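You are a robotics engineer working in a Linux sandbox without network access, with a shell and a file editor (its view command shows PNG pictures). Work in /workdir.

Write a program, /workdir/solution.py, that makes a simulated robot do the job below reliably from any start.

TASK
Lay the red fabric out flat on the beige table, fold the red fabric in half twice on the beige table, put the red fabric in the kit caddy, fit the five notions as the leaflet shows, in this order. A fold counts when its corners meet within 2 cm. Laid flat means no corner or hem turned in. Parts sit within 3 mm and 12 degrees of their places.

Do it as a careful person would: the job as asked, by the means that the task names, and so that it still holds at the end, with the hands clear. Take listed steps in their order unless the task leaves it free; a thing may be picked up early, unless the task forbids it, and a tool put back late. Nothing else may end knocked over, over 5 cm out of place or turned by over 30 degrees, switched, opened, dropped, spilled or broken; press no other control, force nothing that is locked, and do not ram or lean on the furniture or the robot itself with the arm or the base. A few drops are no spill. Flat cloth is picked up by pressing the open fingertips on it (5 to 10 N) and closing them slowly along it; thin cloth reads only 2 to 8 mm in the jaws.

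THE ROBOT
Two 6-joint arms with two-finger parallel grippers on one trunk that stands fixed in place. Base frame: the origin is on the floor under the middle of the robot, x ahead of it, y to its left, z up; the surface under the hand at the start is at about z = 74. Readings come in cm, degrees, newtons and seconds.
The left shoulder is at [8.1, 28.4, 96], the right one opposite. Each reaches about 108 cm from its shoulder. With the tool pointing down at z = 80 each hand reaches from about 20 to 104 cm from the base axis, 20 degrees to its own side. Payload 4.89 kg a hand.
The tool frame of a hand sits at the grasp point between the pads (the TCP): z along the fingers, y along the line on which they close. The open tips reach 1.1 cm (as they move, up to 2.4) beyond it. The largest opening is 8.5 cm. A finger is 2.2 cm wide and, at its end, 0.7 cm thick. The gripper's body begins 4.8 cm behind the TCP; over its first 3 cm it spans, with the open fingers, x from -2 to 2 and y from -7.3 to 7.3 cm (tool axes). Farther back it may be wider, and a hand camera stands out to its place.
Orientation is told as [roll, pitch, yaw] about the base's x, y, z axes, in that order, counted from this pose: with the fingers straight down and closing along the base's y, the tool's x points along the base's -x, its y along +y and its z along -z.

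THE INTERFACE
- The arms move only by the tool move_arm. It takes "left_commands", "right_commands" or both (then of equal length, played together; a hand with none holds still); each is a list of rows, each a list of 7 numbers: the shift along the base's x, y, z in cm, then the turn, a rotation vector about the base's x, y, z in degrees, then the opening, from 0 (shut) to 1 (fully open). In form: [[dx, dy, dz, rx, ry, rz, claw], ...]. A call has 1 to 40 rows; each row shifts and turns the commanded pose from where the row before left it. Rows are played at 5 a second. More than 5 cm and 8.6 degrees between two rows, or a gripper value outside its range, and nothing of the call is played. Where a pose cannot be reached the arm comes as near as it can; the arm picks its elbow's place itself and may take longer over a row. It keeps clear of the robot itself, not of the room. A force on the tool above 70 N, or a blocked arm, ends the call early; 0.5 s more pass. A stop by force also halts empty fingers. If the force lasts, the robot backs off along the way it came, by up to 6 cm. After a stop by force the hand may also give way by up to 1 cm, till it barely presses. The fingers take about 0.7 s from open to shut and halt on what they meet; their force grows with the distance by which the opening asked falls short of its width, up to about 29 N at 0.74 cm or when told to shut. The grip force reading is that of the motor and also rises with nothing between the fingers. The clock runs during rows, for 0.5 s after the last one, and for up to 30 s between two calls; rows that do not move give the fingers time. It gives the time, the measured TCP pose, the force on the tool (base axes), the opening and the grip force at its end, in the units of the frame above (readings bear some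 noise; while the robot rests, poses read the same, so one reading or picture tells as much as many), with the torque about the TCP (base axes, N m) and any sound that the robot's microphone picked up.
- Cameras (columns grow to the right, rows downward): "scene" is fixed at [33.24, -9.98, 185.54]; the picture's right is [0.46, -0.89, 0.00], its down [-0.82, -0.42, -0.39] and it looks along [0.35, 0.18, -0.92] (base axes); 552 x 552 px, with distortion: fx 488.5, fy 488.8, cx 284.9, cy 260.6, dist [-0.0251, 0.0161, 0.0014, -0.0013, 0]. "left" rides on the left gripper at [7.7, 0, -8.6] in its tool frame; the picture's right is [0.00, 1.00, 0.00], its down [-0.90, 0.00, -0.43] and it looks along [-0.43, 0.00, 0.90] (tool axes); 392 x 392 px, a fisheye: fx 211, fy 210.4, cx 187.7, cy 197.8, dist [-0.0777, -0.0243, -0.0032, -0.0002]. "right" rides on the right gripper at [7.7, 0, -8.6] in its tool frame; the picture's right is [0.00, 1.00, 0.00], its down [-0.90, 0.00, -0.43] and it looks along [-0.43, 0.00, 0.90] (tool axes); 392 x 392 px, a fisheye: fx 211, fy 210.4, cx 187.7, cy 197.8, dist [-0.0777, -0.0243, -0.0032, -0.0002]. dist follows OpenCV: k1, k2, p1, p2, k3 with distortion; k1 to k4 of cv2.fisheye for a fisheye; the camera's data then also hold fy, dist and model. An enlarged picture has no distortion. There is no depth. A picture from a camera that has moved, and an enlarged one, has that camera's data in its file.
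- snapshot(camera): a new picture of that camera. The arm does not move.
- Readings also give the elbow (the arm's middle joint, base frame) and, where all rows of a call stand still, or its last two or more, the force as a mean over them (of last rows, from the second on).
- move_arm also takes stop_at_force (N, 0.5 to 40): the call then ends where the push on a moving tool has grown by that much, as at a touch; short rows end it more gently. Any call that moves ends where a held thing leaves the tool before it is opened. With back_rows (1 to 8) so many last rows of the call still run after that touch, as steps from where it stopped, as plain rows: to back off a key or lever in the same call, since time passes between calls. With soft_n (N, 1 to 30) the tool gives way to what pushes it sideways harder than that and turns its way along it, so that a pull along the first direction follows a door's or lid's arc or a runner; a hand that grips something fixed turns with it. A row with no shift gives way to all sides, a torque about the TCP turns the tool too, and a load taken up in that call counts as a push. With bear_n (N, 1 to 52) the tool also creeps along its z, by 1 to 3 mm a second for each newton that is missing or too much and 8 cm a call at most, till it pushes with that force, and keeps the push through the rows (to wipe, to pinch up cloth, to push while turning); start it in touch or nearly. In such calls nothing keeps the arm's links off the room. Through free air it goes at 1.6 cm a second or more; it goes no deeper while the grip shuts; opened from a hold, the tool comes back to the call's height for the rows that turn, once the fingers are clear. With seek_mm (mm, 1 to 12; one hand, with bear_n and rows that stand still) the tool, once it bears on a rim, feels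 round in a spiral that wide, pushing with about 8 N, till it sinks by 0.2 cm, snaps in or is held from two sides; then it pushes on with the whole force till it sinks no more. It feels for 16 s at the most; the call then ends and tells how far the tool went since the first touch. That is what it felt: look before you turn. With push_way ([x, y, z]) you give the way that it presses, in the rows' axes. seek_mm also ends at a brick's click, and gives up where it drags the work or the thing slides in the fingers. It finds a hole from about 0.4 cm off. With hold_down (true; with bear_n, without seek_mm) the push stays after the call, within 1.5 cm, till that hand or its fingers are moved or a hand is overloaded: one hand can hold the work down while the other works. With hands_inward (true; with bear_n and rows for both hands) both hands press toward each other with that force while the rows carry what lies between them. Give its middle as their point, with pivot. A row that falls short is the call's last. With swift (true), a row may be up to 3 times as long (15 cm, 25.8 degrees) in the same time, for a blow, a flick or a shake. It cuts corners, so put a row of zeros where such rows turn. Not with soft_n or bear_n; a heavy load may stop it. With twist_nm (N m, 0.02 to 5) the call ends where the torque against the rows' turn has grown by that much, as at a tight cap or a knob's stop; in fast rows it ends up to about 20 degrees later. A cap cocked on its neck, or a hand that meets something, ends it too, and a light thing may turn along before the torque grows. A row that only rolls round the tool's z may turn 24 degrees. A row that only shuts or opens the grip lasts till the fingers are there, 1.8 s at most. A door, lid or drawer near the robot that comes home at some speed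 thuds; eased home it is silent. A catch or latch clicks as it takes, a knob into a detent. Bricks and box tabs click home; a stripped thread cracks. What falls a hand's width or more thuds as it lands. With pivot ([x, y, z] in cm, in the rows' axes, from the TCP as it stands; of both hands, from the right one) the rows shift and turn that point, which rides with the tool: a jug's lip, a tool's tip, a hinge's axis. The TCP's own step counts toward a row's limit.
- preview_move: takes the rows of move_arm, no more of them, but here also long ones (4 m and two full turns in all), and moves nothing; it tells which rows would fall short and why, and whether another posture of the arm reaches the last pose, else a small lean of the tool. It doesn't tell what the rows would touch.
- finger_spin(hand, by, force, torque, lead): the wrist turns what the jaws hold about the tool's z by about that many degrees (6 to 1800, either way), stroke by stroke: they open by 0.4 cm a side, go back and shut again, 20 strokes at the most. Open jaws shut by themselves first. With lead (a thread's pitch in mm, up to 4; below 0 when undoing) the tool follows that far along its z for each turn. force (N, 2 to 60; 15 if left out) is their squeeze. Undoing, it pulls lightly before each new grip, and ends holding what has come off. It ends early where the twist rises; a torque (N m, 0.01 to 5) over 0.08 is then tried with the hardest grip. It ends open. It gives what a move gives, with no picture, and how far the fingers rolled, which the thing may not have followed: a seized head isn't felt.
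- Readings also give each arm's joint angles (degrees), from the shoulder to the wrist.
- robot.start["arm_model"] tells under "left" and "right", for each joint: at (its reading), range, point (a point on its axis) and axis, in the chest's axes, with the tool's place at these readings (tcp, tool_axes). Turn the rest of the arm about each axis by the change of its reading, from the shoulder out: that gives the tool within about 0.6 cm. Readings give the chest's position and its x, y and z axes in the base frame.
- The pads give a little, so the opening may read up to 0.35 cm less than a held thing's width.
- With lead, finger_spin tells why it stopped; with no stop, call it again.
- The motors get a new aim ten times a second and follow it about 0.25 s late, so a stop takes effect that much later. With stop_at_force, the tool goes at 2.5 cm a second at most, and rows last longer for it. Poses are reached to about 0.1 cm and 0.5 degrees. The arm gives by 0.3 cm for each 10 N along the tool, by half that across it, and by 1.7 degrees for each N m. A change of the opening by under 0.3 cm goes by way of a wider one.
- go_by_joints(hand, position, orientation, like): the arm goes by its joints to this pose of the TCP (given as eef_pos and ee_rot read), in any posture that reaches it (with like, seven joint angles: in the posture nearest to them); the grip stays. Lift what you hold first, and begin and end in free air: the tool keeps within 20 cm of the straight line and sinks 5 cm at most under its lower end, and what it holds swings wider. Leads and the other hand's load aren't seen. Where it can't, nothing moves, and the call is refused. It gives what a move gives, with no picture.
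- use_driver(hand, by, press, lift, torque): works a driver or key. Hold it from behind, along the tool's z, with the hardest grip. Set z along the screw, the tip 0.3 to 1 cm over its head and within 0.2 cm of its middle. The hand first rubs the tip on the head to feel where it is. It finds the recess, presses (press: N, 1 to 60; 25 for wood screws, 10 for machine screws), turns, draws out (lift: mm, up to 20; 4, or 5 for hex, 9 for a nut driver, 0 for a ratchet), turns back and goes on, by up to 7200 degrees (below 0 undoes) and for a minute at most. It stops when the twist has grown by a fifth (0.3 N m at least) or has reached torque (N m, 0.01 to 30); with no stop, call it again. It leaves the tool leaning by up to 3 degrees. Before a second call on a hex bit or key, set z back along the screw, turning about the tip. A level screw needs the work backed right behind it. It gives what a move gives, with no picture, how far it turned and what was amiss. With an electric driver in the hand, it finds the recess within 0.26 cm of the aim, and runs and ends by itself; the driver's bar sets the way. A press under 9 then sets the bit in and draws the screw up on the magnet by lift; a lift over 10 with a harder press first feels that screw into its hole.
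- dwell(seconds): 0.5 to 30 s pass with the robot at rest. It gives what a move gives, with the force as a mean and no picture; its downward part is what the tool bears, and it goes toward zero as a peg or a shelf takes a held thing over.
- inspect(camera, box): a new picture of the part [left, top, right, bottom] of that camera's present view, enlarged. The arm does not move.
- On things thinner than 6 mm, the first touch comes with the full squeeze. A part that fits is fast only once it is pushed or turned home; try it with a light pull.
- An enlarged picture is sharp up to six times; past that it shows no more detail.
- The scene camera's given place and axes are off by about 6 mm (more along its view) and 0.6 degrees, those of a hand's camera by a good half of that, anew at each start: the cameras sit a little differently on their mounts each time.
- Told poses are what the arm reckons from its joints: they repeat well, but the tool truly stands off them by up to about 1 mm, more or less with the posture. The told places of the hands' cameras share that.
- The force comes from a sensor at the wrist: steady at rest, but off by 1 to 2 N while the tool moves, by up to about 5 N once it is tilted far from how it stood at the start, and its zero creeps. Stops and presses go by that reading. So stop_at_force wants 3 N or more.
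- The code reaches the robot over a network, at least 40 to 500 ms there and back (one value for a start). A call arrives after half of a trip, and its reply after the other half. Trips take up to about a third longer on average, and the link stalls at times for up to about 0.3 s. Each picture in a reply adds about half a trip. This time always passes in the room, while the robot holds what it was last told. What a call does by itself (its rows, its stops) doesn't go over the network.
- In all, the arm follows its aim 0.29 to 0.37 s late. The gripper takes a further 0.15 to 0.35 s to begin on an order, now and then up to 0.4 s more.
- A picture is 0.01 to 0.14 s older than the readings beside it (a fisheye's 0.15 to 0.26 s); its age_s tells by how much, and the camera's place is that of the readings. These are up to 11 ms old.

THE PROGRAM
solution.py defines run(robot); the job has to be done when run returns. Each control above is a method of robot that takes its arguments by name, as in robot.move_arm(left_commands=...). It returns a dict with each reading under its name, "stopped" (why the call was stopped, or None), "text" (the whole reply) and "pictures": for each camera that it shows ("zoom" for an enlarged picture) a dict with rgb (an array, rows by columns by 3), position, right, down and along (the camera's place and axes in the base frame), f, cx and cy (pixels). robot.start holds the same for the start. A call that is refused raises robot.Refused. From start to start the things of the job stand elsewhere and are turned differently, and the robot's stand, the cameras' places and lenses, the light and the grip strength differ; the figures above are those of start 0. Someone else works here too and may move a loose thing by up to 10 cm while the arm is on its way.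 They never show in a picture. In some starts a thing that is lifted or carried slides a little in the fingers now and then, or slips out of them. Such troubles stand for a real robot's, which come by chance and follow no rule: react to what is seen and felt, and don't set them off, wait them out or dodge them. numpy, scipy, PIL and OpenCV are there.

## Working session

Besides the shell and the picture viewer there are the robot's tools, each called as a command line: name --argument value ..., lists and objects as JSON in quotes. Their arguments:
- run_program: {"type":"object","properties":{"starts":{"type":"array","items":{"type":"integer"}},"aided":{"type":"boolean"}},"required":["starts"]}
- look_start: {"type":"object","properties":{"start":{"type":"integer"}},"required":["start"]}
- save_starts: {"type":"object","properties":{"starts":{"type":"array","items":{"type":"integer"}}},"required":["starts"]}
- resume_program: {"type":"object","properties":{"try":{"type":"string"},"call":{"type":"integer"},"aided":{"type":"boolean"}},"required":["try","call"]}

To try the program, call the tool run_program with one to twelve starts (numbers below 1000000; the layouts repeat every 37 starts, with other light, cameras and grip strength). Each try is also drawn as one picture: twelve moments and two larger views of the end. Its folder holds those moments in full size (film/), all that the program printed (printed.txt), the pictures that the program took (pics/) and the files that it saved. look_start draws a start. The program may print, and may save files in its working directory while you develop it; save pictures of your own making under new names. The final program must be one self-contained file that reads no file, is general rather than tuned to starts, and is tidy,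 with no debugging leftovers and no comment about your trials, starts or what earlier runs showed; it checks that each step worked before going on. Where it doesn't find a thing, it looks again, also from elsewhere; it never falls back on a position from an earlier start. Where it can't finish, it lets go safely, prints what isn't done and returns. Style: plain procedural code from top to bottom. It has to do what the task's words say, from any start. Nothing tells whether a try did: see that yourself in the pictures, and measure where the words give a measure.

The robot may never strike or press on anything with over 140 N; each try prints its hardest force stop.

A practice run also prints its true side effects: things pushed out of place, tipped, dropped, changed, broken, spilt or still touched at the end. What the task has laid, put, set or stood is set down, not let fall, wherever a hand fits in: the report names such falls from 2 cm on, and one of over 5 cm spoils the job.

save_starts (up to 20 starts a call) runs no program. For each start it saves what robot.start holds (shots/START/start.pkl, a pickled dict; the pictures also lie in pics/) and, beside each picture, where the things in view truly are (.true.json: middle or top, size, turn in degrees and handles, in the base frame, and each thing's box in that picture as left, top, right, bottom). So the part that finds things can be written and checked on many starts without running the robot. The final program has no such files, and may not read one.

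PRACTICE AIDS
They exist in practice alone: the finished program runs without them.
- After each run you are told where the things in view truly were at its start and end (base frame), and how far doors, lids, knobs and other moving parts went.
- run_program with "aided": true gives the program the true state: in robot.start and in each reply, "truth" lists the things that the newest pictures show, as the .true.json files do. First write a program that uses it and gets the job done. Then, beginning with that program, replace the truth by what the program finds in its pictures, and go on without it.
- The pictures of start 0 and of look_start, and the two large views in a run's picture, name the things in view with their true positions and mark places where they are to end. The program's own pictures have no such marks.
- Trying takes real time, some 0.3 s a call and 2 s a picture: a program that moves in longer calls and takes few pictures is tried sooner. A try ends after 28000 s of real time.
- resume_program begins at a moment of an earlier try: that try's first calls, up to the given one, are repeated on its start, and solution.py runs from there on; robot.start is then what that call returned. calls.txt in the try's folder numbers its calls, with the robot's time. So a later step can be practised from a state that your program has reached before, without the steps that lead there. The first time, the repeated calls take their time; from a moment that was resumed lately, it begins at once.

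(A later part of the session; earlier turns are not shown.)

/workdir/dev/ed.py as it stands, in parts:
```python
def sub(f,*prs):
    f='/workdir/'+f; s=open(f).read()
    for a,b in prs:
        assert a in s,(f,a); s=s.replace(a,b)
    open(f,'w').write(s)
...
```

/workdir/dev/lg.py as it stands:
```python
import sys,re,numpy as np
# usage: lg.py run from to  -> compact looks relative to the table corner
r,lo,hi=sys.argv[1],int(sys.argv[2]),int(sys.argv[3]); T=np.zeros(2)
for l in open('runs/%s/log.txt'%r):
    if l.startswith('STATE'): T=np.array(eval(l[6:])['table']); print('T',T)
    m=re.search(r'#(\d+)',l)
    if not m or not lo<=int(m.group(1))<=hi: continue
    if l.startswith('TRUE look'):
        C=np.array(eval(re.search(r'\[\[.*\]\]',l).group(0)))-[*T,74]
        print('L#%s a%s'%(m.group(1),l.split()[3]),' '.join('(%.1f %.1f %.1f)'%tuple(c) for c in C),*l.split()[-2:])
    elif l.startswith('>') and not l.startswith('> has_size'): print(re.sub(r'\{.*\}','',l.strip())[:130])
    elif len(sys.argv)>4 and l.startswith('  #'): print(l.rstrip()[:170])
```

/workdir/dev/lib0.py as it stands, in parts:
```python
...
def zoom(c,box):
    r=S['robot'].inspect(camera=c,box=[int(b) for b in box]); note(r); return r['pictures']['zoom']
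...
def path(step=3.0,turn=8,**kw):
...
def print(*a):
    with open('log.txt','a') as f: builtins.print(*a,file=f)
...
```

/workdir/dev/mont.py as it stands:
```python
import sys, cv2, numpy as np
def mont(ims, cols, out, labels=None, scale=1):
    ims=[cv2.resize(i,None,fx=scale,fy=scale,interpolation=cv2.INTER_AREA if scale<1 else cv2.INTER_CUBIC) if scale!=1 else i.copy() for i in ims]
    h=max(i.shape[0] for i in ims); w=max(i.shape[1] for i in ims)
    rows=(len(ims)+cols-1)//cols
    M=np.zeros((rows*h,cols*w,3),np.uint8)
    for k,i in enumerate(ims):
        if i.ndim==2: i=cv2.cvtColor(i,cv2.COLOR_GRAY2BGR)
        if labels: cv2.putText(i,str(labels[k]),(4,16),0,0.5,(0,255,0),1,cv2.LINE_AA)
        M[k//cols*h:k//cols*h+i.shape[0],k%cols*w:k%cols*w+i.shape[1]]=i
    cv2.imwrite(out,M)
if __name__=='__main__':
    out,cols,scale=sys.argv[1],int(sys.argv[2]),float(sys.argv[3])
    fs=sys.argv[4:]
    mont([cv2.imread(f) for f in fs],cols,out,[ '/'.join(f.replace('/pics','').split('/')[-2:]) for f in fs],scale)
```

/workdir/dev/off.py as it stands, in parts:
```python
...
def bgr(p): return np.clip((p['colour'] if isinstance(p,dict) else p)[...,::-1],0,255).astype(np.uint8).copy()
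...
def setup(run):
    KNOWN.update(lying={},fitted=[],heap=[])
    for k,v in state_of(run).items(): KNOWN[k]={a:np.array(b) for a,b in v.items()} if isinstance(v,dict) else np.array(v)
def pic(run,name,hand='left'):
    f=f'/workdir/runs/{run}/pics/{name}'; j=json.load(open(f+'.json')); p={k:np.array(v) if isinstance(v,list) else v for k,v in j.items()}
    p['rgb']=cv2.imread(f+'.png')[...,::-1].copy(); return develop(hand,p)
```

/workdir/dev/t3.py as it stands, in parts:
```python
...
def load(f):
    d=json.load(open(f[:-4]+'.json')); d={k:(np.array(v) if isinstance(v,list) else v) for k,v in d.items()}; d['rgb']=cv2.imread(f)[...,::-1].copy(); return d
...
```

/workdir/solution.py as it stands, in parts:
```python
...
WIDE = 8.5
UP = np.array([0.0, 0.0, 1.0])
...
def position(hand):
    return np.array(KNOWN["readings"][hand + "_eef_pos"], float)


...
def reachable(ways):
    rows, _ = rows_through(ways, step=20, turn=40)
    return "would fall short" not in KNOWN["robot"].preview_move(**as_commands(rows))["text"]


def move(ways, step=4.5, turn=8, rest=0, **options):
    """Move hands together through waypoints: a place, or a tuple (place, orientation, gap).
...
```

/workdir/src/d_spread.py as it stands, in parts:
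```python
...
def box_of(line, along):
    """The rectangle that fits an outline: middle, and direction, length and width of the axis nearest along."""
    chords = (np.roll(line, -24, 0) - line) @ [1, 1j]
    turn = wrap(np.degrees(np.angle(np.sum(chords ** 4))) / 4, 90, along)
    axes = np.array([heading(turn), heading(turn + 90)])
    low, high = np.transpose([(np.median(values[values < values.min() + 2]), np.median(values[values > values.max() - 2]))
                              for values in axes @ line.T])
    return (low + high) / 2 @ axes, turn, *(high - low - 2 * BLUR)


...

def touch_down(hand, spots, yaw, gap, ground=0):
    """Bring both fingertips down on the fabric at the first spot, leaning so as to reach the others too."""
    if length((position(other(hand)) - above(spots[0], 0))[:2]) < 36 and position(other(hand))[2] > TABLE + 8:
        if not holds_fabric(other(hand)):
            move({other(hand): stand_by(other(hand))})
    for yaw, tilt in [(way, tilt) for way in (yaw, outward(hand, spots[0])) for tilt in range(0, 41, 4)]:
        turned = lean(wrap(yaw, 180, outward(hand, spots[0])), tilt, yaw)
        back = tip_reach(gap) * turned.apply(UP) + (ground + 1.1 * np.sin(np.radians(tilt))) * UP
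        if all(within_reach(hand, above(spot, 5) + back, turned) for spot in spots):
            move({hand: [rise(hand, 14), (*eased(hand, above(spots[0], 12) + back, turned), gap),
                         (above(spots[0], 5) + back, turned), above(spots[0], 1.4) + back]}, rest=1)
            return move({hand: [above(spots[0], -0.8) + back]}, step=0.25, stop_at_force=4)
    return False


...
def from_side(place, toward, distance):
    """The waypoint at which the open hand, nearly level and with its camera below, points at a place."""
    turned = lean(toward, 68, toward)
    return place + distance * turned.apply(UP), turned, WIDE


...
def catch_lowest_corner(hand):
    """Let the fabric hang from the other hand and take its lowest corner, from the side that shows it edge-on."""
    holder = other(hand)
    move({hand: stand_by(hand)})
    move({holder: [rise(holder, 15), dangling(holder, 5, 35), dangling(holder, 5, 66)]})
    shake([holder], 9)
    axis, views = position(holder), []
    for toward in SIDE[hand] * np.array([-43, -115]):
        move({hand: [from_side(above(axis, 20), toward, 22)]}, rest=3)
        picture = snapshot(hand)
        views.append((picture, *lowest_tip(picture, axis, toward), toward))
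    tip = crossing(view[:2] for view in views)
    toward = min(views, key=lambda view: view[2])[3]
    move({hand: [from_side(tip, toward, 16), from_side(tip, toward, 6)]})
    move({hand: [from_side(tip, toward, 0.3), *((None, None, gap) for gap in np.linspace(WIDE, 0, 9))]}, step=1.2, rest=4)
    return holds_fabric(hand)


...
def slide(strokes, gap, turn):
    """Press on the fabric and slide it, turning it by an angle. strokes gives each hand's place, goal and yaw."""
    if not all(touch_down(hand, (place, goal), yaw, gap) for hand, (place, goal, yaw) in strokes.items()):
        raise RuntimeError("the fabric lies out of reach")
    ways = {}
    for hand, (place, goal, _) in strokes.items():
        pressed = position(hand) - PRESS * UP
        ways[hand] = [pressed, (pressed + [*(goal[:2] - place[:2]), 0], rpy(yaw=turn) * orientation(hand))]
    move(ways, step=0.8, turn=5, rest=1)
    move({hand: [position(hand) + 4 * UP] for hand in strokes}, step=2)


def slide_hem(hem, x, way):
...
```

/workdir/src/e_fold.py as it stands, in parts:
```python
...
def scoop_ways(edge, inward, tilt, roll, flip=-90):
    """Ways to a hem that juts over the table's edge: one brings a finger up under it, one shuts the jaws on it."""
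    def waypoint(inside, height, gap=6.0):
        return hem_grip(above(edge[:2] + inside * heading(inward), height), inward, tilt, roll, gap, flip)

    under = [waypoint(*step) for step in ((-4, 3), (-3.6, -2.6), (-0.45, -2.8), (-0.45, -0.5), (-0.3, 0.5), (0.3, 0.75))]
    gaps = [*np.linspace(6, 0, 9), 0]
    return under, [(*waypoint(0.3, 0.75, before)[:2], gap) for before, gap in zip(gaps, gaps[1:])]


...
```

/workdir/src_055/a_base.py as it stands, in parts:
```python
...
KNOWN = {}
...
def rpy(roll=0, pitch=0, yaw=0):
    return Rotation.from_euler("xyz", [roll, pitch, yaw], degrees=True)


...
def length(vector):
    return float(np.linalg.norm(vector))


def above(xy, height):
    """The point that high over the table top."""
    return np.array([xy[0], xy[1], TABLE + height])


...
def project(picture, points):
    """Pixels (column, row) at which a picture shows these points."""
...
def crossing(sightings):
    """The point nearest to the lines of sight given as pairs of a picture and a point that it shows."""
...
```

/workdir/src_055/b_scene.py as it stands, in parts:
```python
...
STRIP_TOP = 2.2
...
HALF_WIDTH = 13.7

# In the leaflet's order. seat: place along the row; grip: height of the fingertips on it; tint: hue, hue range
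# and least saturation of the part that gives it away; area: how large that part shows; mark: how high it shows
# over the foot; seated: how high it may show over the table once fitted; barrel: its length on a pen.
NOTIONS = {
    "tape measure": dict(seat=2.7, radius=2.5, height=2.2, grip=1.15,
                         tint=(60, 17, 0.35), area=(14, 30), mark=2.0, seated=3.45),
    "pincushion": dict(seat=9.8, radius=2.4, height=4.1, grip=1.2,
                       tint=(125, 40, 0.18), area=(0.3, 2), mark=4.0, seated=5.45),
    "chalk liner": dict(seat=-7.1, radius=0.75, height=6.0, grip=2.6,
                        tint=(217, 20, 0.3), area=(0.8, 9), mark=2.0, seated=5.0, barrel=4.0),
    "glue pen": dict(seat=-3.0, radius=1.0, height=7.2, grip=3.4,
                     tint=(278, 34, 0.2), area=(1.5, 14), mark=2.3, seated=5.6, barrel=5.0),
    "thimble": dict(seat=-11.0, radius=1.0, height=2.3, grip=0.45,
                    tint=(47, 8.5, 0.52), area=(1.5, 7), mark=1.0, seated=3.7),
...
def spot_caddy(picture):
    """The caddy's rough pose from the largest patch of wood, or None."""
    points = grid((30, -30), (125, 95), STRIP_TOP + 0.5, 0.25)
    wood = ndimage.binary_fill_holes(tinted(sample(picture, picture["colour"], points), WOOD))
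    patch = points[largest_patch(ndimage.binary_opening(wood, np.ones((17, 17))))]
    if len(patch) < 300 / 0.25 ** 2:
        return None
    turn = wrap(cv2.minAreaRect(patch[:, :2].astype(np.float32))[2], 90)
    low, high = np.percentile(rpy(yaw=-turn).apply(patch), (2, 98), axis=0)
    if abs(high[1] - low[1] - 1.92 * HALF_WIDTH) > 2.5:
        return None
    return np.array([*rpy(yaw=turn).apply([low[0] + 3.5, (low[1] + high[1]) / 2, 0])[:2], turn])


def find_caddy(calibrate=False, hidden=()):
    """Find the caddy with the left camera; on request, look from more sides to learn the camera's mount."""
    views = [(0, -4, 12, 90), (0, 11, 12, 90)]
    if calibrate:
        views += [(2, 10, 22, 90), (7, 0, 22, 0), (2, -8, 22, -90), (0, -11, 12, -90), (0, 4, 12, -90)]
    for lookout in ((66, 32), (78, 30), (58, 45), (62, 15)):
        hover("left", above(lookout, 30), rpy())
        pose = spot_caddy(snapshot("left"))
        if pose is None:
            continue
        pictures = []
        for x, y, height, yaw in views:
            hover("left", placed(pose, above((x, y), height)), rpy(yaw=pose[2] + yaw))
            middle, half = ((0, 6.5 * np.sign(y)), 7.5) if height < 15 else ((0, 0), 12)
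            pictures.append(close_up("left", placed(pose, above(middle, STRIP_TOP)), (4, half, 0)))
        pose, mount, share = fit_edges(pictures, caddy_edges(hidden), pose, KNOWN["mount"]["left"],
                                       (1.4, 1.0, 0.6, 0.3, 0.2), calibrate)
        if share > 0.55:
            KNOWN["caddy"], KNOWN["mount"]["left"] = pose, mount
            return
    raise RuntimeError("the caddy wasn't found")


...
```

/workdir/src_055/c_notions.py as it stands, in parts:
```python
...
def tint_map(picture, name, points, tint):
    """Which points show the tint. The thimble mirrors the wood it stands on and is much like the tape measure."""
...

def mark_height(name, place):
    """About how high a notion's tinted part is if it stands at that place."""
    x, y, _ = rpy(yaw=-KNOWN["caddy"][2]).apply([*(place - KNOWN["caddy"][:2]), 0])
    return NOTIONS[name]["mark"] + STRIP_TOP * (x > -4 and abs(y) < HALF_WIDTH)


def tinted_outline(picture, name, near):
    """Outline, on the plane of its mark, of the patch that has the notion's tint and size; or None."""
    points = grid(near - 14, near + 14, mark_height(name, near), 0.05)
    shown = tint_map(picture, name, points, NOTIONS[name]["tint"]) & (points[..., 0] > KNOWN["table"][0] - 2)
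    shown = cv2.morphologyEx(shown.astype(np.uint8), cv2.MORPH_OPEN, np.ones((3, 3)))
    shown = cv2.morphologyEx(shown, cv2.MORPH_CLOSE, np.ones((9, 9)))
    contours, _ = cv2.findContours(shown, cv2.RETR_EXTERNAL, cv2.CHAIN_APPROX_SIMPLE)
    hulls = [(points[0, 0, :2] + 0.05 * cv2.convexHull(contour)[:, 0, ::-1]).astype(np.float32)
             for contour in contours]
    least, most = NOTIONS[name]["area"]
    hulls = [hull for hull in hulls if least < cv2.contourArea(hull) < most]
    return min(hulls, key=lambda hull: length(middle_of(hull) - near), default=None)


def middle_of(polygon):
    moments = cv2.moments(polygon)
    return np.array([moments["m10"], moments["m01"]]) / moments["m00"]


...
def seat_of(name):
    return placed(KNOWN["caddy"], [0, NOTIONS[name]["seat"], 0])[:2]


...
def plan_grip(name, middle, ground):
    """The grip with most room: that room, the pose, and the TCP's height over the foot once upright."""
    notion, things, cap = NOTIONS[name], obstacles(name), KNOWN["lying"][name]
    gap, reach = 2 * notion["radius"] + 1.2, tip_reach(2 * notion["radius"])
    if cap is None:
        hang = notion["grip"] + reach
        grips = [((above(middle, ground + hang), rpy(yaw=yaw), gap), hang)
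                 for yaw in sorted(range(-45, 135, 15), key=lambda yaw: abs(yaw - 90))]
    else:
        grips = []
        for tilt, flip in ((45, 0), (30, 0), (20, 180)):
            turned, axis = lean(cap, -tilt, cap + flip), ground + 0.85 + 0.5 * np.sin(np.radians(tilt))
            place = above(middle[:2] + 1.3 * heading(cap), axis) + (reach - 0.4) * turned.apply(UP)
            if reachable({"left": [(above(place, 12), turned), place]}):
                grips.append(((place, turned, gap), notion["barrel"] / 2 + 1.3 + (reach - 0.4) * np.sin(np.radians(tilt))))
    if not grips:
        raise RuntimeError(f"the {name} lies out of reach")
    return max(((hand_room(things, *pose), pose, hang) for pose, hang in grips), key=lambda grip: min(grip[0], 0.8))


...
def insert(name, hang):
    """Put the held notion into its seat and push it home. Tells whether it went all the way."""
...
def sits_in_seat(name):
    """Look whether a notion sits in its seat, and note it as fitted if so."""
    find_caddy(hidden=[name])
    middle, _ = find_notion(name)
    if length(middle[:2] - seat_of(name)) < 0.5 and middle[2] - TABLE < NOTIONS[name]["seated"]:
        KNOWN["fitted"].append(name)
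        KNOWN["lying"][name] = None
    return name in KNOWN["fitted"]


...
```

```bash
cd /workdir && python3 dev/lg.py 055_start74 160 230; python3 dev/lg.py 055_start79 180 385; python3 dev/lg.py 055_start90 235 330;  python3 dev/lg.py 055_start89 179 290
```

```text
T [ 43.628 -39.805]
L#160 a1192 (23.4 5.5 0.1) (25.3 50.3 0.1) (-2.6 49.9 1.6) (-0.6 7.1 -5.0) 0.89 75.6
L#167 a1155 (23.4 5.5 0.1) (25.5 50.2 0.1) (-3.3 50.2 -0.6) (-0.6 7.0 -5.0) 0.88 75.5
L#178 a1310 (32.2 4.9 0.1) (31.8 49.7 0.1) (3.5 50.2 0.7) (2.8 5.1 0.1) 0.98 75.5
L#197 a1310 (32.2 4.9 0.1) (30.1 50.0 0.1) (3.5 50.3 0.6) (2.8 5.1 0.1) 0.98 75.5
L#208 a1305 (32.2 4.9 0.1) (30.7 50.0 0.1) (4.2 50.7 0.6) (3.1 5.5 0.1) 0.98 75.5
L#227 a1307 (32.3 4.9 0.1) (30.7 50.0 0.1) (4.1 50.8 0.6) (3.0 5.5 0.1) 0.98 75.5
T [ 53.515 -34.864]
L#182 a1114 (22.2 4.7 0.1) (25.3 49.7 0.1) (-2.9 49.6 0.2) (-0.6 7.5 -0.5) 0.84 77.3
L#189 a1116 (22.2 4.7 0.1) (25.4 49.7 0.1) (-2.7 49.4 -0.8) (-0.6 7.5 -0.5) 0.84 77.3
L#200 a1270 (32.6 5.8 0.1) (31.9 50.8 0.3) (3.2 51.0 0.1) (3.1 5.5 0.1) 0.95 75.5
L#204 a1274 (32.6 5.8 0.1) (31.9 50.8 0.3) (3.2 51.0 0.1) (3.1 5.5 0.1) 0.95 75.5
L#214 a1257 (32.7 5.6 0.1) (32.5 50.4 0.3) (3.7 51.1 0.1) (3.3 5.6 0.1) 0.96 75.5
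L#218 a1275 (32.7 5.6 0.1) (32.5 50.4 0.3) (3.7 51.1 0.1) (3.3 5.6 0.1) 0.96 75.5
> pinch #224 t422 right  -> False
L#228 a1249 (32.2 4.7 0.1) (32.0 49.5 0.1) (2.7 49.6 0.1) (3.1 5.0 0.1) 0.94 75.5
L#232 a1260 (32.2 4.7 0.1) (32.0 49.5 0.1) (2.7 49.6 0.1) (3.1 5.0 0.1) 0.94 75.5
L#242 a1285 (32.7 5.1 0.1) (32.2 49.9 0.1) (3.0 50.3 0.1) (3.3 5.0 0.1) 0.96 75.5
L#246 a1282 (32.7 5.1 0.1) (32.2 49.9 0.1) (3.0 50.3 0.1) (3.3 5.0 0.1) 0.96 75.5
L#256 a1281 (32.7 5.2 0.1) (32.5 49.9 0.1) (3.3 50.5 0.1) (3.4 5.1 0.1) 0.96 75.5
L#260 a1279 (32.7 5.2 0.1) (32.5 49.9 0.1) (3.3 50.5 0.1) (3.4 5.1 0.1) 0.96 75.5
> pinch #264 t493 left  -> True
> pinch #268 t503 right  -> True
> hang_between_hands #271 t510 43.0 45 -> 43.0
L#281 a1169 (24.6 5.6 0.1) (22.4 51.0 0.1) (-2.9 50.9 0.2) (-0.5 7.6 -4.3) 0.87 75.9
L#288 a1138 (24.5 5.6 0.1) (22.6 51.0 0.1) (-2.9 50.9 -0.6) (-0.5 7.6 -4.3) 0.88 75.8
L#299 a1246 (32.7 5.7 0.1) (31.0 50.7 0.1) (4.4 51.8 0.1) (3.1 6.6 0.1) 0.95 75.4
L#303 a1254 (32.7 5.7 0.1) (31.0 50.7 0.1) (4.4 51.8 0.1) (3.1 6.6 0.1) 0.95 75.4
L#313 a1257 (32.7 5.6 0.1) (31.0 50.7 0.1) (4.5 51.8 0.1) (3.1 6.6 0.1) 0.95 75.4
L#317 a1254 (32.7 5.6 0.1) (31.0 50.7 0.1) (4.5 51.8 0.1) (3.1 6.6 0.1) 0.95 75.4
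> pinch #322 t611 right  -> True
> pinch #326 t622 left  -> True
> hang_between_hands #330 t629 43.0 45 -> 41.81
L#340 a1226 (25.9 4.3 0.1) (24.7 50.1 0.1) (-3.3 49.3 -1.0) (-2.7 5.8 1.3) 0.94 75.3
L#347 a1191 (26.0 4.4 0.1) (24.7 50.1 0.1) (-3.3 49.3 -1.0) (-1.0 5.3 -2.9) 0.92 75.1
L#358 a1322 (32.4 5.3 0.1) (32.4 50.9 0.1) (3.2 51.1 0.1) (2.8 5.7 0.1) 1.0 74.8
L#362 a1317 (32.4 5.3 0.1) (32.4 50.9 0.1) (3.2 51.1 0.1) (2.8 5.7 0.1) 1.0 74.8
L#380 a1317 (32.4 5.3 0.1) (32.4 50.9 0.1) (3.1 51.1 0.1) (2.8 5.6 0.1) 1.0 74.6
L#384 a1321 (32.4 5.3 0.1) (32.4 50.9 0.1) (3.1 51.1 0.1) (2.8 5.6 0.1) 1.0 74.6
> spread_fabric #384 t746 -> .. [[71.27, -6.81], -0.4, 28.89, 45.03]
T [ 58.586 -49.811]
L#246 a1309 (3.4 45.8 2.3) (2.4 5.7 0.1) (32.2 5.1 0.1) (31.3 50.8 0.1) 0.96 76.3
L#257 a1317 (3.6 47.3 2.9) (2.5 5.9 0.1) (32.3 5.2 0.1) (31.9 50.8 0.1) 0.97 76.9
L#276 a1314 (2.3 49.6 2.0) (2.6 5.9 0.1) (32.3 5.3 0.1) (31.2 50.9 0.1) 0.96 76.0
> spread_fabric #276 t638 -> .. [[76.0, -21.59], 0.79, 28.9, 44.98]
L#287 a1331 (2.4 49.1 2.2) (-2.5 5.9 -0.3) (27.0 2.1 0.1) (31.5 47.5 0.1) 0.98 76.2
L#292 a1332 (2.4 49.1 2.2) (-2.5 5.9 -0.3) (27.0 2.1 0.1) (31.5 47.5 0.1) 0.98 76.2
L#303 a1322 (2.7 49.2 2.2) (2.8 5.9 0.1) (32.5 5.5 0.1) (31.9 50.8 0.1) 0.98 76.2
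L#322 a1326 (2.3 50.5 1.2) (2.8 5.9 0.1) (32.5 5.5 0.1) (31.7 51.0 0.1) 0.99 75.5
> spread_fabric #322 t747 -> .. [[76.2, -21.39], 0.34, 28.9, 45.2]
T [ 48.464 -45.02 ]
L#179 a1358 (32.0 5.1 0.1) (32.3 50.5 0.1) (2.7 50.2 0.5) (2.7 4.9 0.1) 1.0 74.5
> spread_fabric #179 t356 -> .. [[66.08, -17.28], 0.38, 29.46, 45.45]
L#190 a1358 (27.5 5.4 0.1) (28.0 50.7 0.1) (-1.6 50.5 -0.4) (-1.8 5.2 -0.3) 1.0 74.5
> scoop #199 t397  -> True
L#206 a692 (27.4 5.2 0.1) (28.4 50.6 0.1) (27.6 50.1 0.2) (26.9 6.9 0.2) 0.51 75.5
L#219 a690 (28.3 5.0 0.1) (28.4 50.6 0.1) (27.5 50.3 0.2) (27.4 6.2 0.2) 0.51 75.4
L#227 a692 (27.9 -1.3 -0.2) (28.7 44.4 0.1) (27.7 44.1 0.2) (27.0 -0.1 0.1) 0.5 75.4
> scoop #232 t475  -> True
L#240 a353 (28.0 43.6 1.4) (28.6 44.5 0.1) (27.7 44.2 0.2) (27.1 43.3 1.0) 0.25 75.9
L#248 a353 (28.2 43.7 0.6) (28.7 44.5 0.1) (27.8 44.2 0.2) (27.0 43.3 0.4) 0.26 75.9
> find_caddy #257 t520 -> None [-10.6, 0.02, -0.0]
L#266 a358 (-1.3 49.2 0.6) (-1.9 49.7 -0.4) (-1.7 48.8 -0.2) (-0.9 48.0 0.4) 0.26 75.9
> scoop #271 t561  -> True
L#279 a350 (25.0 65.2 2.7) (24.8 63.5 1.1) (25.3 63.9 1.3) (25.7 65.3 2.2) 0.25 77.3
> lies_in_tray #279 t587 .. -> True
L#286 a350 (24.6 64.7 2.1) (24.7 63.5 1.1) (25.2 63.9 1.3) (25.0 64.4 2.1) 0.25 77.2
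> lies_in_tray #286 t599 .. -> True
```

```bash
cd /workdir && cat dev/off.py | head -60; grep -n -E "^> (insert|sight_notion|sits_in|seat|find_caddy)" runs/055_start79/log.txt | cut -c1-170 | sed -n 12,40p; ls runs/055_start79/pics | grep png | tr '\n' ' ' | cut -c1-3000 | tail -c 1500
```

```text
import sys,glob,pickle,os
sys.path.insert(0,'/workdir/dev')
from mont import mont
for f in sorted(glob.glob('/workdir/src/*.py')): exec(compile(open(f).read(),f,'exec'))
np.set_printoptions(precision=2,suppress=True,linewidth=200)
def ld(f):
    p=pickle.load(open(f,'rb')); p['colour']=(p['rgb']/p['cast']).astype(np.float32); p['file']=f; return p
def lds(run,tag): return [ld(f) for f in sorted(glob.glob(f'{run}/k*_{tag}.pkl'))]
def bgr(p): return np.clip((p['colour'] if isinstance(p,dict) else p)[...,::-1],0,255).astype(np.uint8).copy()
def tr(p,n):
    for k,t in p['truth'].items():
        if n in k and (k.endswith(' top')==n.endswith(' top')): return t
RUNS=sorted(glob.glob('/workdir/runs/02[34]_*'))
import json
def state_of(run):
    return eval([l for l in open(f'/workdir/runs/{run}/log.txt') if l.startswith('STATE')][0][6:])
def setup(run):
    KNOWN.update(lying={},fitted=[],heap=[])
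    for k,v in state_of(run).items(): KNOWN[k]={a:np.array(b) for a,b in v.items()} if isinstance(v,dict) else np.array(v)
def pic(run,name,hand='left'):
    f=f'/workdir/runs/{run}/pics/{name}'; j=json.load(open(f+'.json')); p={k:np.array(v) if isinstance(v,list) else v for k,v in j.items()}
    p['rgb']=cv2.imread(f+'.png')[...,::-1].copy(); return develop(hand,p)
474:> sight_notion #554 t1079 pincushion -> [[60.4, 29.84, 78.3], 0.29] [[-0.1, -0.06, 2.0], 0, None]
486:> insert #564 t1102 pincushion 3.3 -> True [1.07, 4.79]
494:> find_caddy #579 t1118 -> None [-10.61, -0.02, 0.0]
497:> sight_notion #585 t1124 pincushion -> [[70.57, 49.71, 79.12], 1.12] [[-0.13, -0.09, 2.02], 0, None]
498:> seat pincushion [0.07, 5.12] -> 
499:> sits_in_seat #585 t1124 pincushion -> True 
503:> sight_notion #591 t1129 chalk liner -> [[60.29, 38.69, 75.91], 0.29] [[-0.11, -0.01, -1.39], 0, None]
517:> insert #603 t1152 chalk liner 5.0 -> True [1.1, 1.5]
525:> find_caddy #618 t1168 -> None [-10.61, -0.03, -0.08]
527:> sight_notion #622 t1171 chalk liner -> None -
536:> sight_notion #647 t1190 chalk liner -> None -
545:> sight_notion #672 t1210 chalk liner -> None -
559:> sight_notion #712 t1243 chalk liner -> None -
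567:> sight_notion #734 t1260 chalk liner -> None -
590:> sight_notion #742 t1267 glue pen -> [[58.47, 44.11, 76.16], 0.29] [[-0.13, 0.01, -1.74], 0, None]
605:> insert #755 t1293 glue pen 5.78 -> True [1.06, 1.97]
613:> find_caddy #770 t1308 -> None [-10.65, -0.02, -0.15]
616:> sight_notion #776 t1314 glue pen -> [[70.23, 37.3, 77.78], 1.48] [[-0.37, 0.2, -0.92], 0, None]
617:> seat glue [0.45, 3.78] -> 
618:> sits_in_seat #776 t1314 glue pen -> True 
622:> sight_notion #782 t1318 thimble -> [[73.9, 57.99, 74.77], 0.0] [[-0.2, -0.01, -0.33], 0, None]
632:> sight_notion #793 t1335 thimble -> None -
635:> sight_notion #799 t1339 thimble -> [[81.97, 59.7, 74.86], 0.0] [[-0.13, 0.0, -0.24], 0, None]
648:> insert #810 t1365 thimble 2.83 -> True [2.19, 1.84]
656:> find_caddy #825 t1381 -> None [-10.6, -0.04, -0.17]
659:> sight_notion #831 t1387 thimble -> [[70.29, 28.96, 77.16], 2.16] [[-0.21, -0.04, -0.14], 0, None]
660:> seat thimble [0.18, 3.16] -> 
661:> sits_in_seat #831 t1387 thimble -> True 
ng 322_right.png 330_right.png 341_right.png 346_left.png 356_right.png 360_left.png 385_left.png 392_right.png 404_right.png 408_left.png 427_right.png 431_left.png 442_right.png 446_left.png 460_right.png 474_right.png 478_left.png 487_right.png 491_left.png 505_right.png 509_left.png 516_right.png 521_left.png 524_left.png 527_zoom.png 530_zoom.png 538_right.png 542_left.png 557_left.png 564_left.png 567_zoom.png 570_zoom.png 587_left.png 590_left.png 593_zoom.png 596_zoom.png 599_zoom.png 602_zoom.png 605_zoom.png 608_zoom.png 625_left.png 628_left.png 631_zoom.png 634_zoom.png 637_zoom.png 640_zoom.png 643_zoom.png 646_zoom.png 665_left.png 668_left.png 671_zoom.png 674_zoom.png 677_zoom.png 678_left.png 681_left.png 684_left.png 687_left.png 690_left.png 693_left.png 696_left.png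 699_zoom.png 702_zoom.png 703_left.png 706_left.png 709_left.png 712_left.png 715_left.png 718_left.png 721_left.png 724_zoom.png 727_zoom.png 728_left.png 731_left.png 735_left.png 738_left.png 741_left.png 744_left.png 747_left.png 750_left.png 753_left.png 756_left.png 759_left.png 762_left.png 765_left.png 768_zoom.png 769_left.png 772_left.png 775_left.png 778_left.png 781_left.png 784_left.png 787_left.png 790_zoom.png 791_left.png 796_zoom.png 799_zoom.png 819_left.png 822_left.png 825_zoom.png 828_zoom.png 831_zoom.png 834_zoom.png 837_zoom.png 840_zoom.png 850_zoom.png 851_left.png 854_zoom.png 857_zoom.png 875_left.png 878_left.png 881_zoom.png 884_zoom.png 887_zoom.png 890_zoom.png 
```

```bash
cd /workdir && cat > dev/ch.py <<'E'
from off import *
run='055_start79'; setup(run)
ims=[];lab=[]
for name,ps in (('chalk liner',['677_zoom','699_zoom','702_zoom']),('glue pen',['831_zoom','834_zoom'])):
  for n in ps:
    p=pic(run,n); im=bgr(p); t=NOTIONS[name]['tint']; o=[]
    for s,c in ((1,(0,0,255)),(0.6,(0,255,0)),(0.35,(0,255,255))):
        NOTIONS[name]['tint']=(t[0],t[1]*(1 if s==1 else 1.25),t[2]*s); h=tinted_outline(p,name,seat_of(name))
        o.append(None if h is None else round(cv2.contourArea(h),2))
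        if h is not None: cv2.polylines(im,[project(p,[above(q,mark_height(name,seat_of(name))) for q in h]).astype(np.int32)],True,c,1)
    NOTIONS[name]['tint']=t; print(n,o); ims.append(cv2.resize(im,(420,420))); lab.append(n)
mont(ims,3,'v/a.png',lab)
E
python3 dev/ch.py
```

```text
677_zoom [None, 1.18, 1.46]
699_zoom [0.99, 1.62, 1.92]
702_zoom [None, 1.11, 1.31]
831_zoom [1.62, 2.11, 2.14]
834_zoom [2.78, 3.07, 3.07]
```

View /workdir/v/a.png

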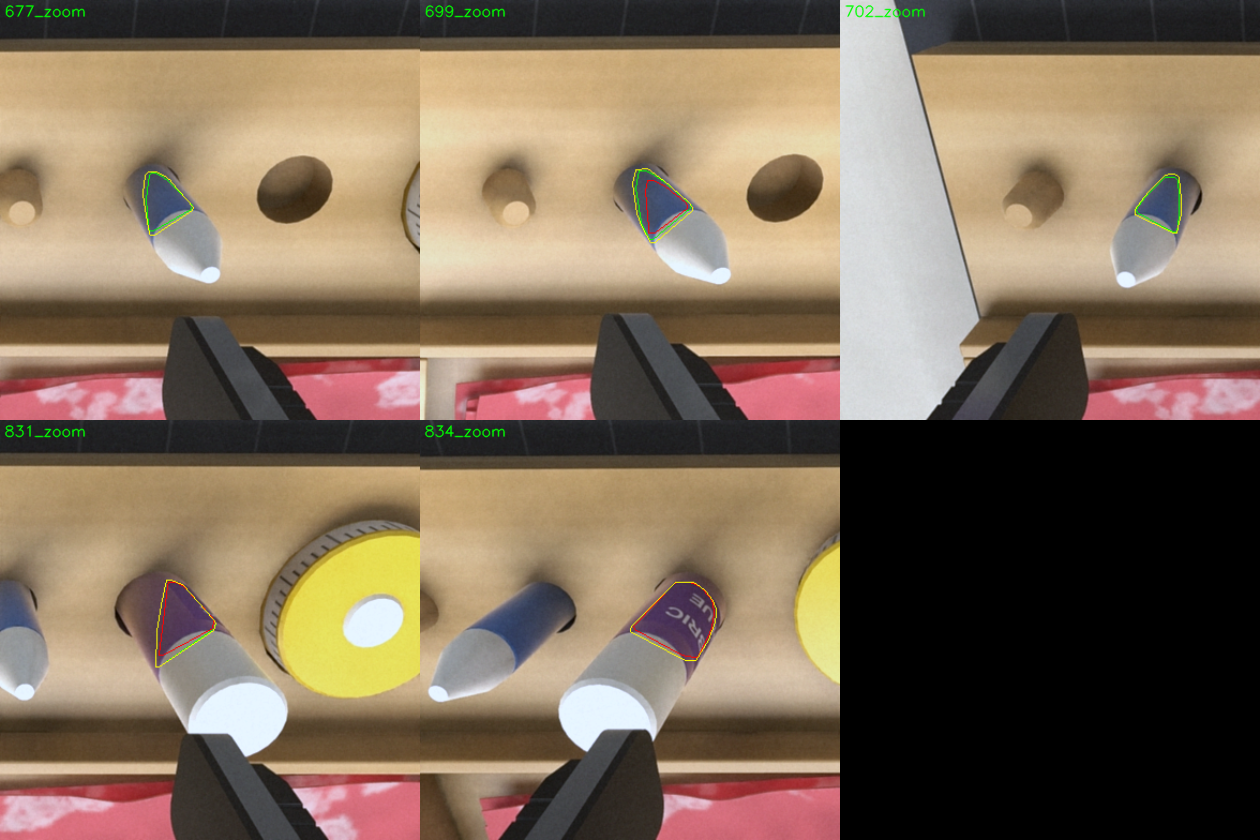

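```bash
cd /workdir && cat > /tmp/p.py <<'E'
import sys; sys.path.insert(0,'dev')
from ed import *
sub('src/b_scene.py',
('''# In the leaflet's order. seat: place along the row; grip: height of the fingertips on it; tint: hue, hue range
# and least saturation of the part that gives it away; area: how large that part shows; mark: how high it shows
# over the foot; seated: how high it may show over the table once fitted; barrel: its length on a pen.
''','''# In the leaflet's order. seat: place along the row; grip: height of the fingertips on it; tint: hue, hue range
# and least saturation of the part that gives it away; area: how large that part shows; mark: how high it shows
# over the foot; seated: how high it may show over the table once fitted; barrel: its length on a pen;
# on_wood: the barrel's tint where it mirrors the caddy.
'''),
('''    "chalk liner": dict(seat=-7.1, radius=0.75, height=6.0, grip=2.6,
                        tint=(217, 20, 0.3), area=(0.8, 9), mark=2.0, seated=5.0, barrel=4.0),
    "glue pen": dict(seat=-3.0, radius=1.0, height=7.2, grip=3.4,
                     tint=(278, 34, 0.2), area=(1.5, 14), mark=2.3, seated=5.6, barrel=5.0),
''','''    "chalk liner": dict(seat=-7.1, radius=0.75, height=6.0, grip=2.6, barrel=4.0, on_wood=(235, 40, 0.12),
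                        tint=(217, 20, 0.3), area=(0.6, 9), mark=2.0, seated=5.0),
    "glue pen": dict(seat=-3.0, radius=1.0, height=7.2, grip=3.4, barrel=5.0, on_wood=(297, 45, 0.17),
                     tint=(278, 34, 0.2), area=(1.2, 14), mark=2.3, seated=5.6),
'''),
('len(patch) < 300 /','len(patch) < 150 /'),
('''    for lookout in ((66, 32), (78, 30), (58, 45), (62, 15)):
''','''    lookouts = [KNOWN["caddy"][:2] + (8, 0)] if "caddy" in KNOWN else []
    for lookout in (*lookouts, (66, 32), (78, 30), (58, 45), (62, 15), (84, 38), (74, 20)):
'''))
sub('src/c_notions.py',
('''def mark_height(name, place):
    """About how high a notion's tinted part is if it stands at that place."""
    x, y, _ = rpy(yaw=-KNOWN["caddy"][2]).apply([*(place - KNOWN["caddy"][:2]), 0])
    return NOTIONS[name]["mark"] + STRIP_TOP * (x > -4 and abs(y) < HALF_WIDTH)
''','''def on_caddy(place):
    x, y, _ = rpy(yaw=-KNOWN["caddy"][2]).apply([*(place - KNOWN["caddy"][:2]), 0])
    return x > -4 and abs(y) < HALF_WIDTH


def mark_height(name, place):
    """About how high a notion's tinted part is if it stands at that place."""
    return NOTIONS[name]["mark"] + STRIP_TOP * on_caddy(place)
'''),
('''    shown = tint_map(picture, name, points, NOTIONS[name]["tint"]) & (points[..., 0] > KNOWN["table"][0] - 2)
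''','''    tint = on_caddy(near) and NOTIONS[name].get("on_wood") or NOTIONS[name]["tint"]
    shown = tint_map(picture, name, points, tint) & (points[..., 0] > KNOWN["table"][0] - 2)
'''),
('seat_of(name)) < 0.5 and','seat_of(name)) < 0.65 and'))
E
python3 /tmp/p.py; cat > dev/ch.py <<'E'
from off import *
import re
for run in sorted(os.path.basename(r) for r in glob.glob('/workdir/runs/055_*')):
    setup(run); o=[]
    for f in sorted(glob.glob(f'/workdir/runs/{run}/pics/*zoom.json')):
        j=json.load(open(f)); c=np.array(j['position']); a=np.array(j['along']); hit=(c+a*(76.5-c[2])/a[2])[:2]
        for name in ('chalk liner','glue pen'):
            s=seat_of(name)
            if length(hit-s)<2.5 and abs(abs(c[1]-s[1])-6)<1 and abs(c[0]-s[0]+7.7)<2:
                p=pic(run,os.path.basename(f)[:-5]); h=tinted_outline(p,name,s); o.append((name,p,h))
    t=run[4:]
    for name in ('chalk liner','glue pen'):
        v=[(p,h) for n,p,h in o if n==name]; v=v[1:3] if len(v)>2 else v; s=seat_of(name)
        t+=' | %s %s'%(name[:4],[None if h is None else round(cv2.contourArea(h),1) for p,h in v])
        if len(v)==2 and all(h is not None for p,h in v): t+=' %s'%(crossing([(p,above(middle_of(h),mark_height(name,s))) for p,h in v])-above(s,0))
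    print(t)
E
python3 dev/ch.py
```

```text
start74 | chal [] | glue []
start76 | chal [] | glue []
start77 | chal [] | glue []
start78 | chal [] | glue []
start79 | chal [] | glue []
start82 | chal [] | glue []
start83 | chal [] | glue []
start85 | chal [] | glue []
start86 | chal [] | glue []
start87 | chal [] | glue []
start89 | chal [] | glue []
start90 | chal [] | glue []
```

```bash
cd /workdir && python3 - <<'E'
import json
for n in ('677','699','702','831','834'):
    j=json.load(open(f'runs/055_start79/pics/{n}_zoom.json')); print(j['position'],j['along'],j['cx'],j['cy'],j['f'])
E
sed -i 's/if length(hit-s)<2.5 and abs(abs(c\[1\]-s\[1\])-6)<1 and abs(c\[0\]-s\[0\]+7.7)<2:/if abs(abs(c[1]-s[1])-6)<0.9 and abs(c[0]-s[0]+7.7)<2 and c[2]<95:/' dev/ch.py; python3 dev/ch.py
```

```text
[62.95, 26.81, 93.63] [0.4286, -0.0056, -0.9035] -53.6 202.8 613.1
[62.79, 24.97, 93.62] [0.429, 0.002, -0.9033] -48.5 198.9 621.6
[62.74, 36.98, 93.54] [0.4304, 0.003, -0.9027] 446.4 198.9 613.1
[62.9, 30.85, 93.64] [0.4289, 0.01, -0.9033] -48.5 198.9 621.6
[62.81, 43.0, 93.55] [0.4295, -0.003, -0.903] 444.0 194.9 617.6
start74 | chal [1.9, 2.3] [ 0.04 -0.04  3.29] | glue [3.7, 4.0] [-0.03 -0.1   3.55]
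start76 | chal [2.0, 2.3] [0.2  0.07 3.33] | glue [3.6, 3.6] [0.21 0.03 3.53]
start77 | chal [2.2, 2.2] [0.19 0.01 3.3 ] | glue [4.0, 3.4] [0.23 0.01 3.54]
start78 | chal [2.0, 2.2] [0.06 0.04 3.36] | glue [3.5, 4.1] [-0.12  0.11  3.76]
start79 | chal [1.5, 1.5] [-0.61 -0.33  4.36] | glue [2.7, 3.4] [-0.17  0.24  3.6 ]
start82 | chal [2.1, 2.1] [0.03 0.09 3.29] | glue [3.3, 3.9] [ 0.04 -0.02  3.59]
start83 | chal [1.9, 2.1] [0.   0.04 3.34] | glue [3.5, 4.0] [0.1  0.05 3.61]
start85 | chal [2.0, 2.1] [0.09 0.05 3.38] | glue [4.1, 3.8] [ 0.1  -0.04  3.62]
start86 | chal [2.0, 1.9] [0.11 0.02 3.25] | glue [3.0, 3.6] [0.15 0.04 3.46]
start87 | chal [2.0, 1.9] [-0.04  0.03  3.3 ] | glue [3.8, 3.4] [-0.14 -0.07  3.61]
start89 | chal [1.9, 2.1] [-0.13  0.17  3.25] | glue [3.7, 3.7] [-0.09 -0.02  3.56]
start90 | chal [] | glue []
```

```bash
cd /workdir && cat > /tmp/p.py <<'E'
import sys; sys.path.insert(0,'dev')
from ed import *
sub('src/d_spread.py',
('''def touch_down(hand, spots, yaw, gap, ground=0):''','''def feel_ground(hand, place):
    """Lower a hand till it touches at about that place; a fold that stands up may seem a touch at first."""
    for _ in range(3):
        touched = move({hand: [place - 0.8 * UP]}, step=0.25, stop_at_force=4)
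        if position(hand)[2] < place[2] + 0.6:
            break
    return touched


def touch_down(hand, spots, yaw, gap, ground=0):'''),
('''            return move({hand: [above(spots[0], -0.8) + back]}, step=0.25, stop_at_force=4)
''','''            return feel_ground(hand, above(spots[0], 0) + back)
'''),
('''    move(ways, step=0.8, turn=5, rest=1)
''','''    move(ways, step=0.8, turn=5, rest=1)
    if gap == 0:  # fabric may cling to shut jaws
        move({hand: [(position(hand) + 0.4 * UP, None, 3.0)] for hand in strokes}, rest=3)
'''),
('''    low, high = np.transpose([(np.median(values[values < values.min() + 2]), np.median(values[values > values.max() - 2]))
                              for values in axes @ line.T])
''','''    low = np.array([np.median(values[values < values.min() + 2]) for values in axes @ line.T])
    high = np.array([np.median(values[values > values.max() - 2]) for values in axes @ line.T])
'''),
('''    move({hand: [from_side(tip, toward, 0.3), *((None, None, gap) for gap in np.linspace(WIDE, 0, 9))]}, step=1.2, rest=4)
''','''    shut = [(None, None, gap) for gap in np.linspace(WIDE, 0, 9)]
    move({hand: [from_side(tip, toward, 0.3), *shut]}, step=1.2, rest=4)
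'''))
sub('src/c_notions.py',
('''            if reachable({"left": [(above(place, 12), turned), place]}):
                grips.append(((place, turned, gap), notion["barrel"] / 2 + 1.3 + (reach - 0.4) * np.sin(np.radians(tilt))))
''','''            hang = notion["barrel"] / 2 + 1.3 + (reach - 0.4) * np.sin(np.radians(tilt))
            if reachable({"left": [(above(place, 12), turned), place]}):
                grips.append(((place, turned, gap), hang))
'''))
sub('src/e_fold.py',
('''    under = [waypoint(*step) for step in ((-4, 3), (-3.6, -2.6), (-0.45, -2.8), (-0.45, -0.5), (-0.3, 0.5), (0.3, 0.75))]
''','''    steps = ((-4, 3), (-3.6, -2.6), (-0.45, -2.8), (-0.45, -0.5), (-0.3, 0.5), (0.3, 0.75))
    under = [waypoint(*step) for step in steps]
'''))
E
python3 /tmp/p.py; cat src/*.py > solution.py; python3 -m py_compile solution.py; awk 'length>120{print FILENAME": "FNR": "length}' src/*.py
```

```text
(no output)
```

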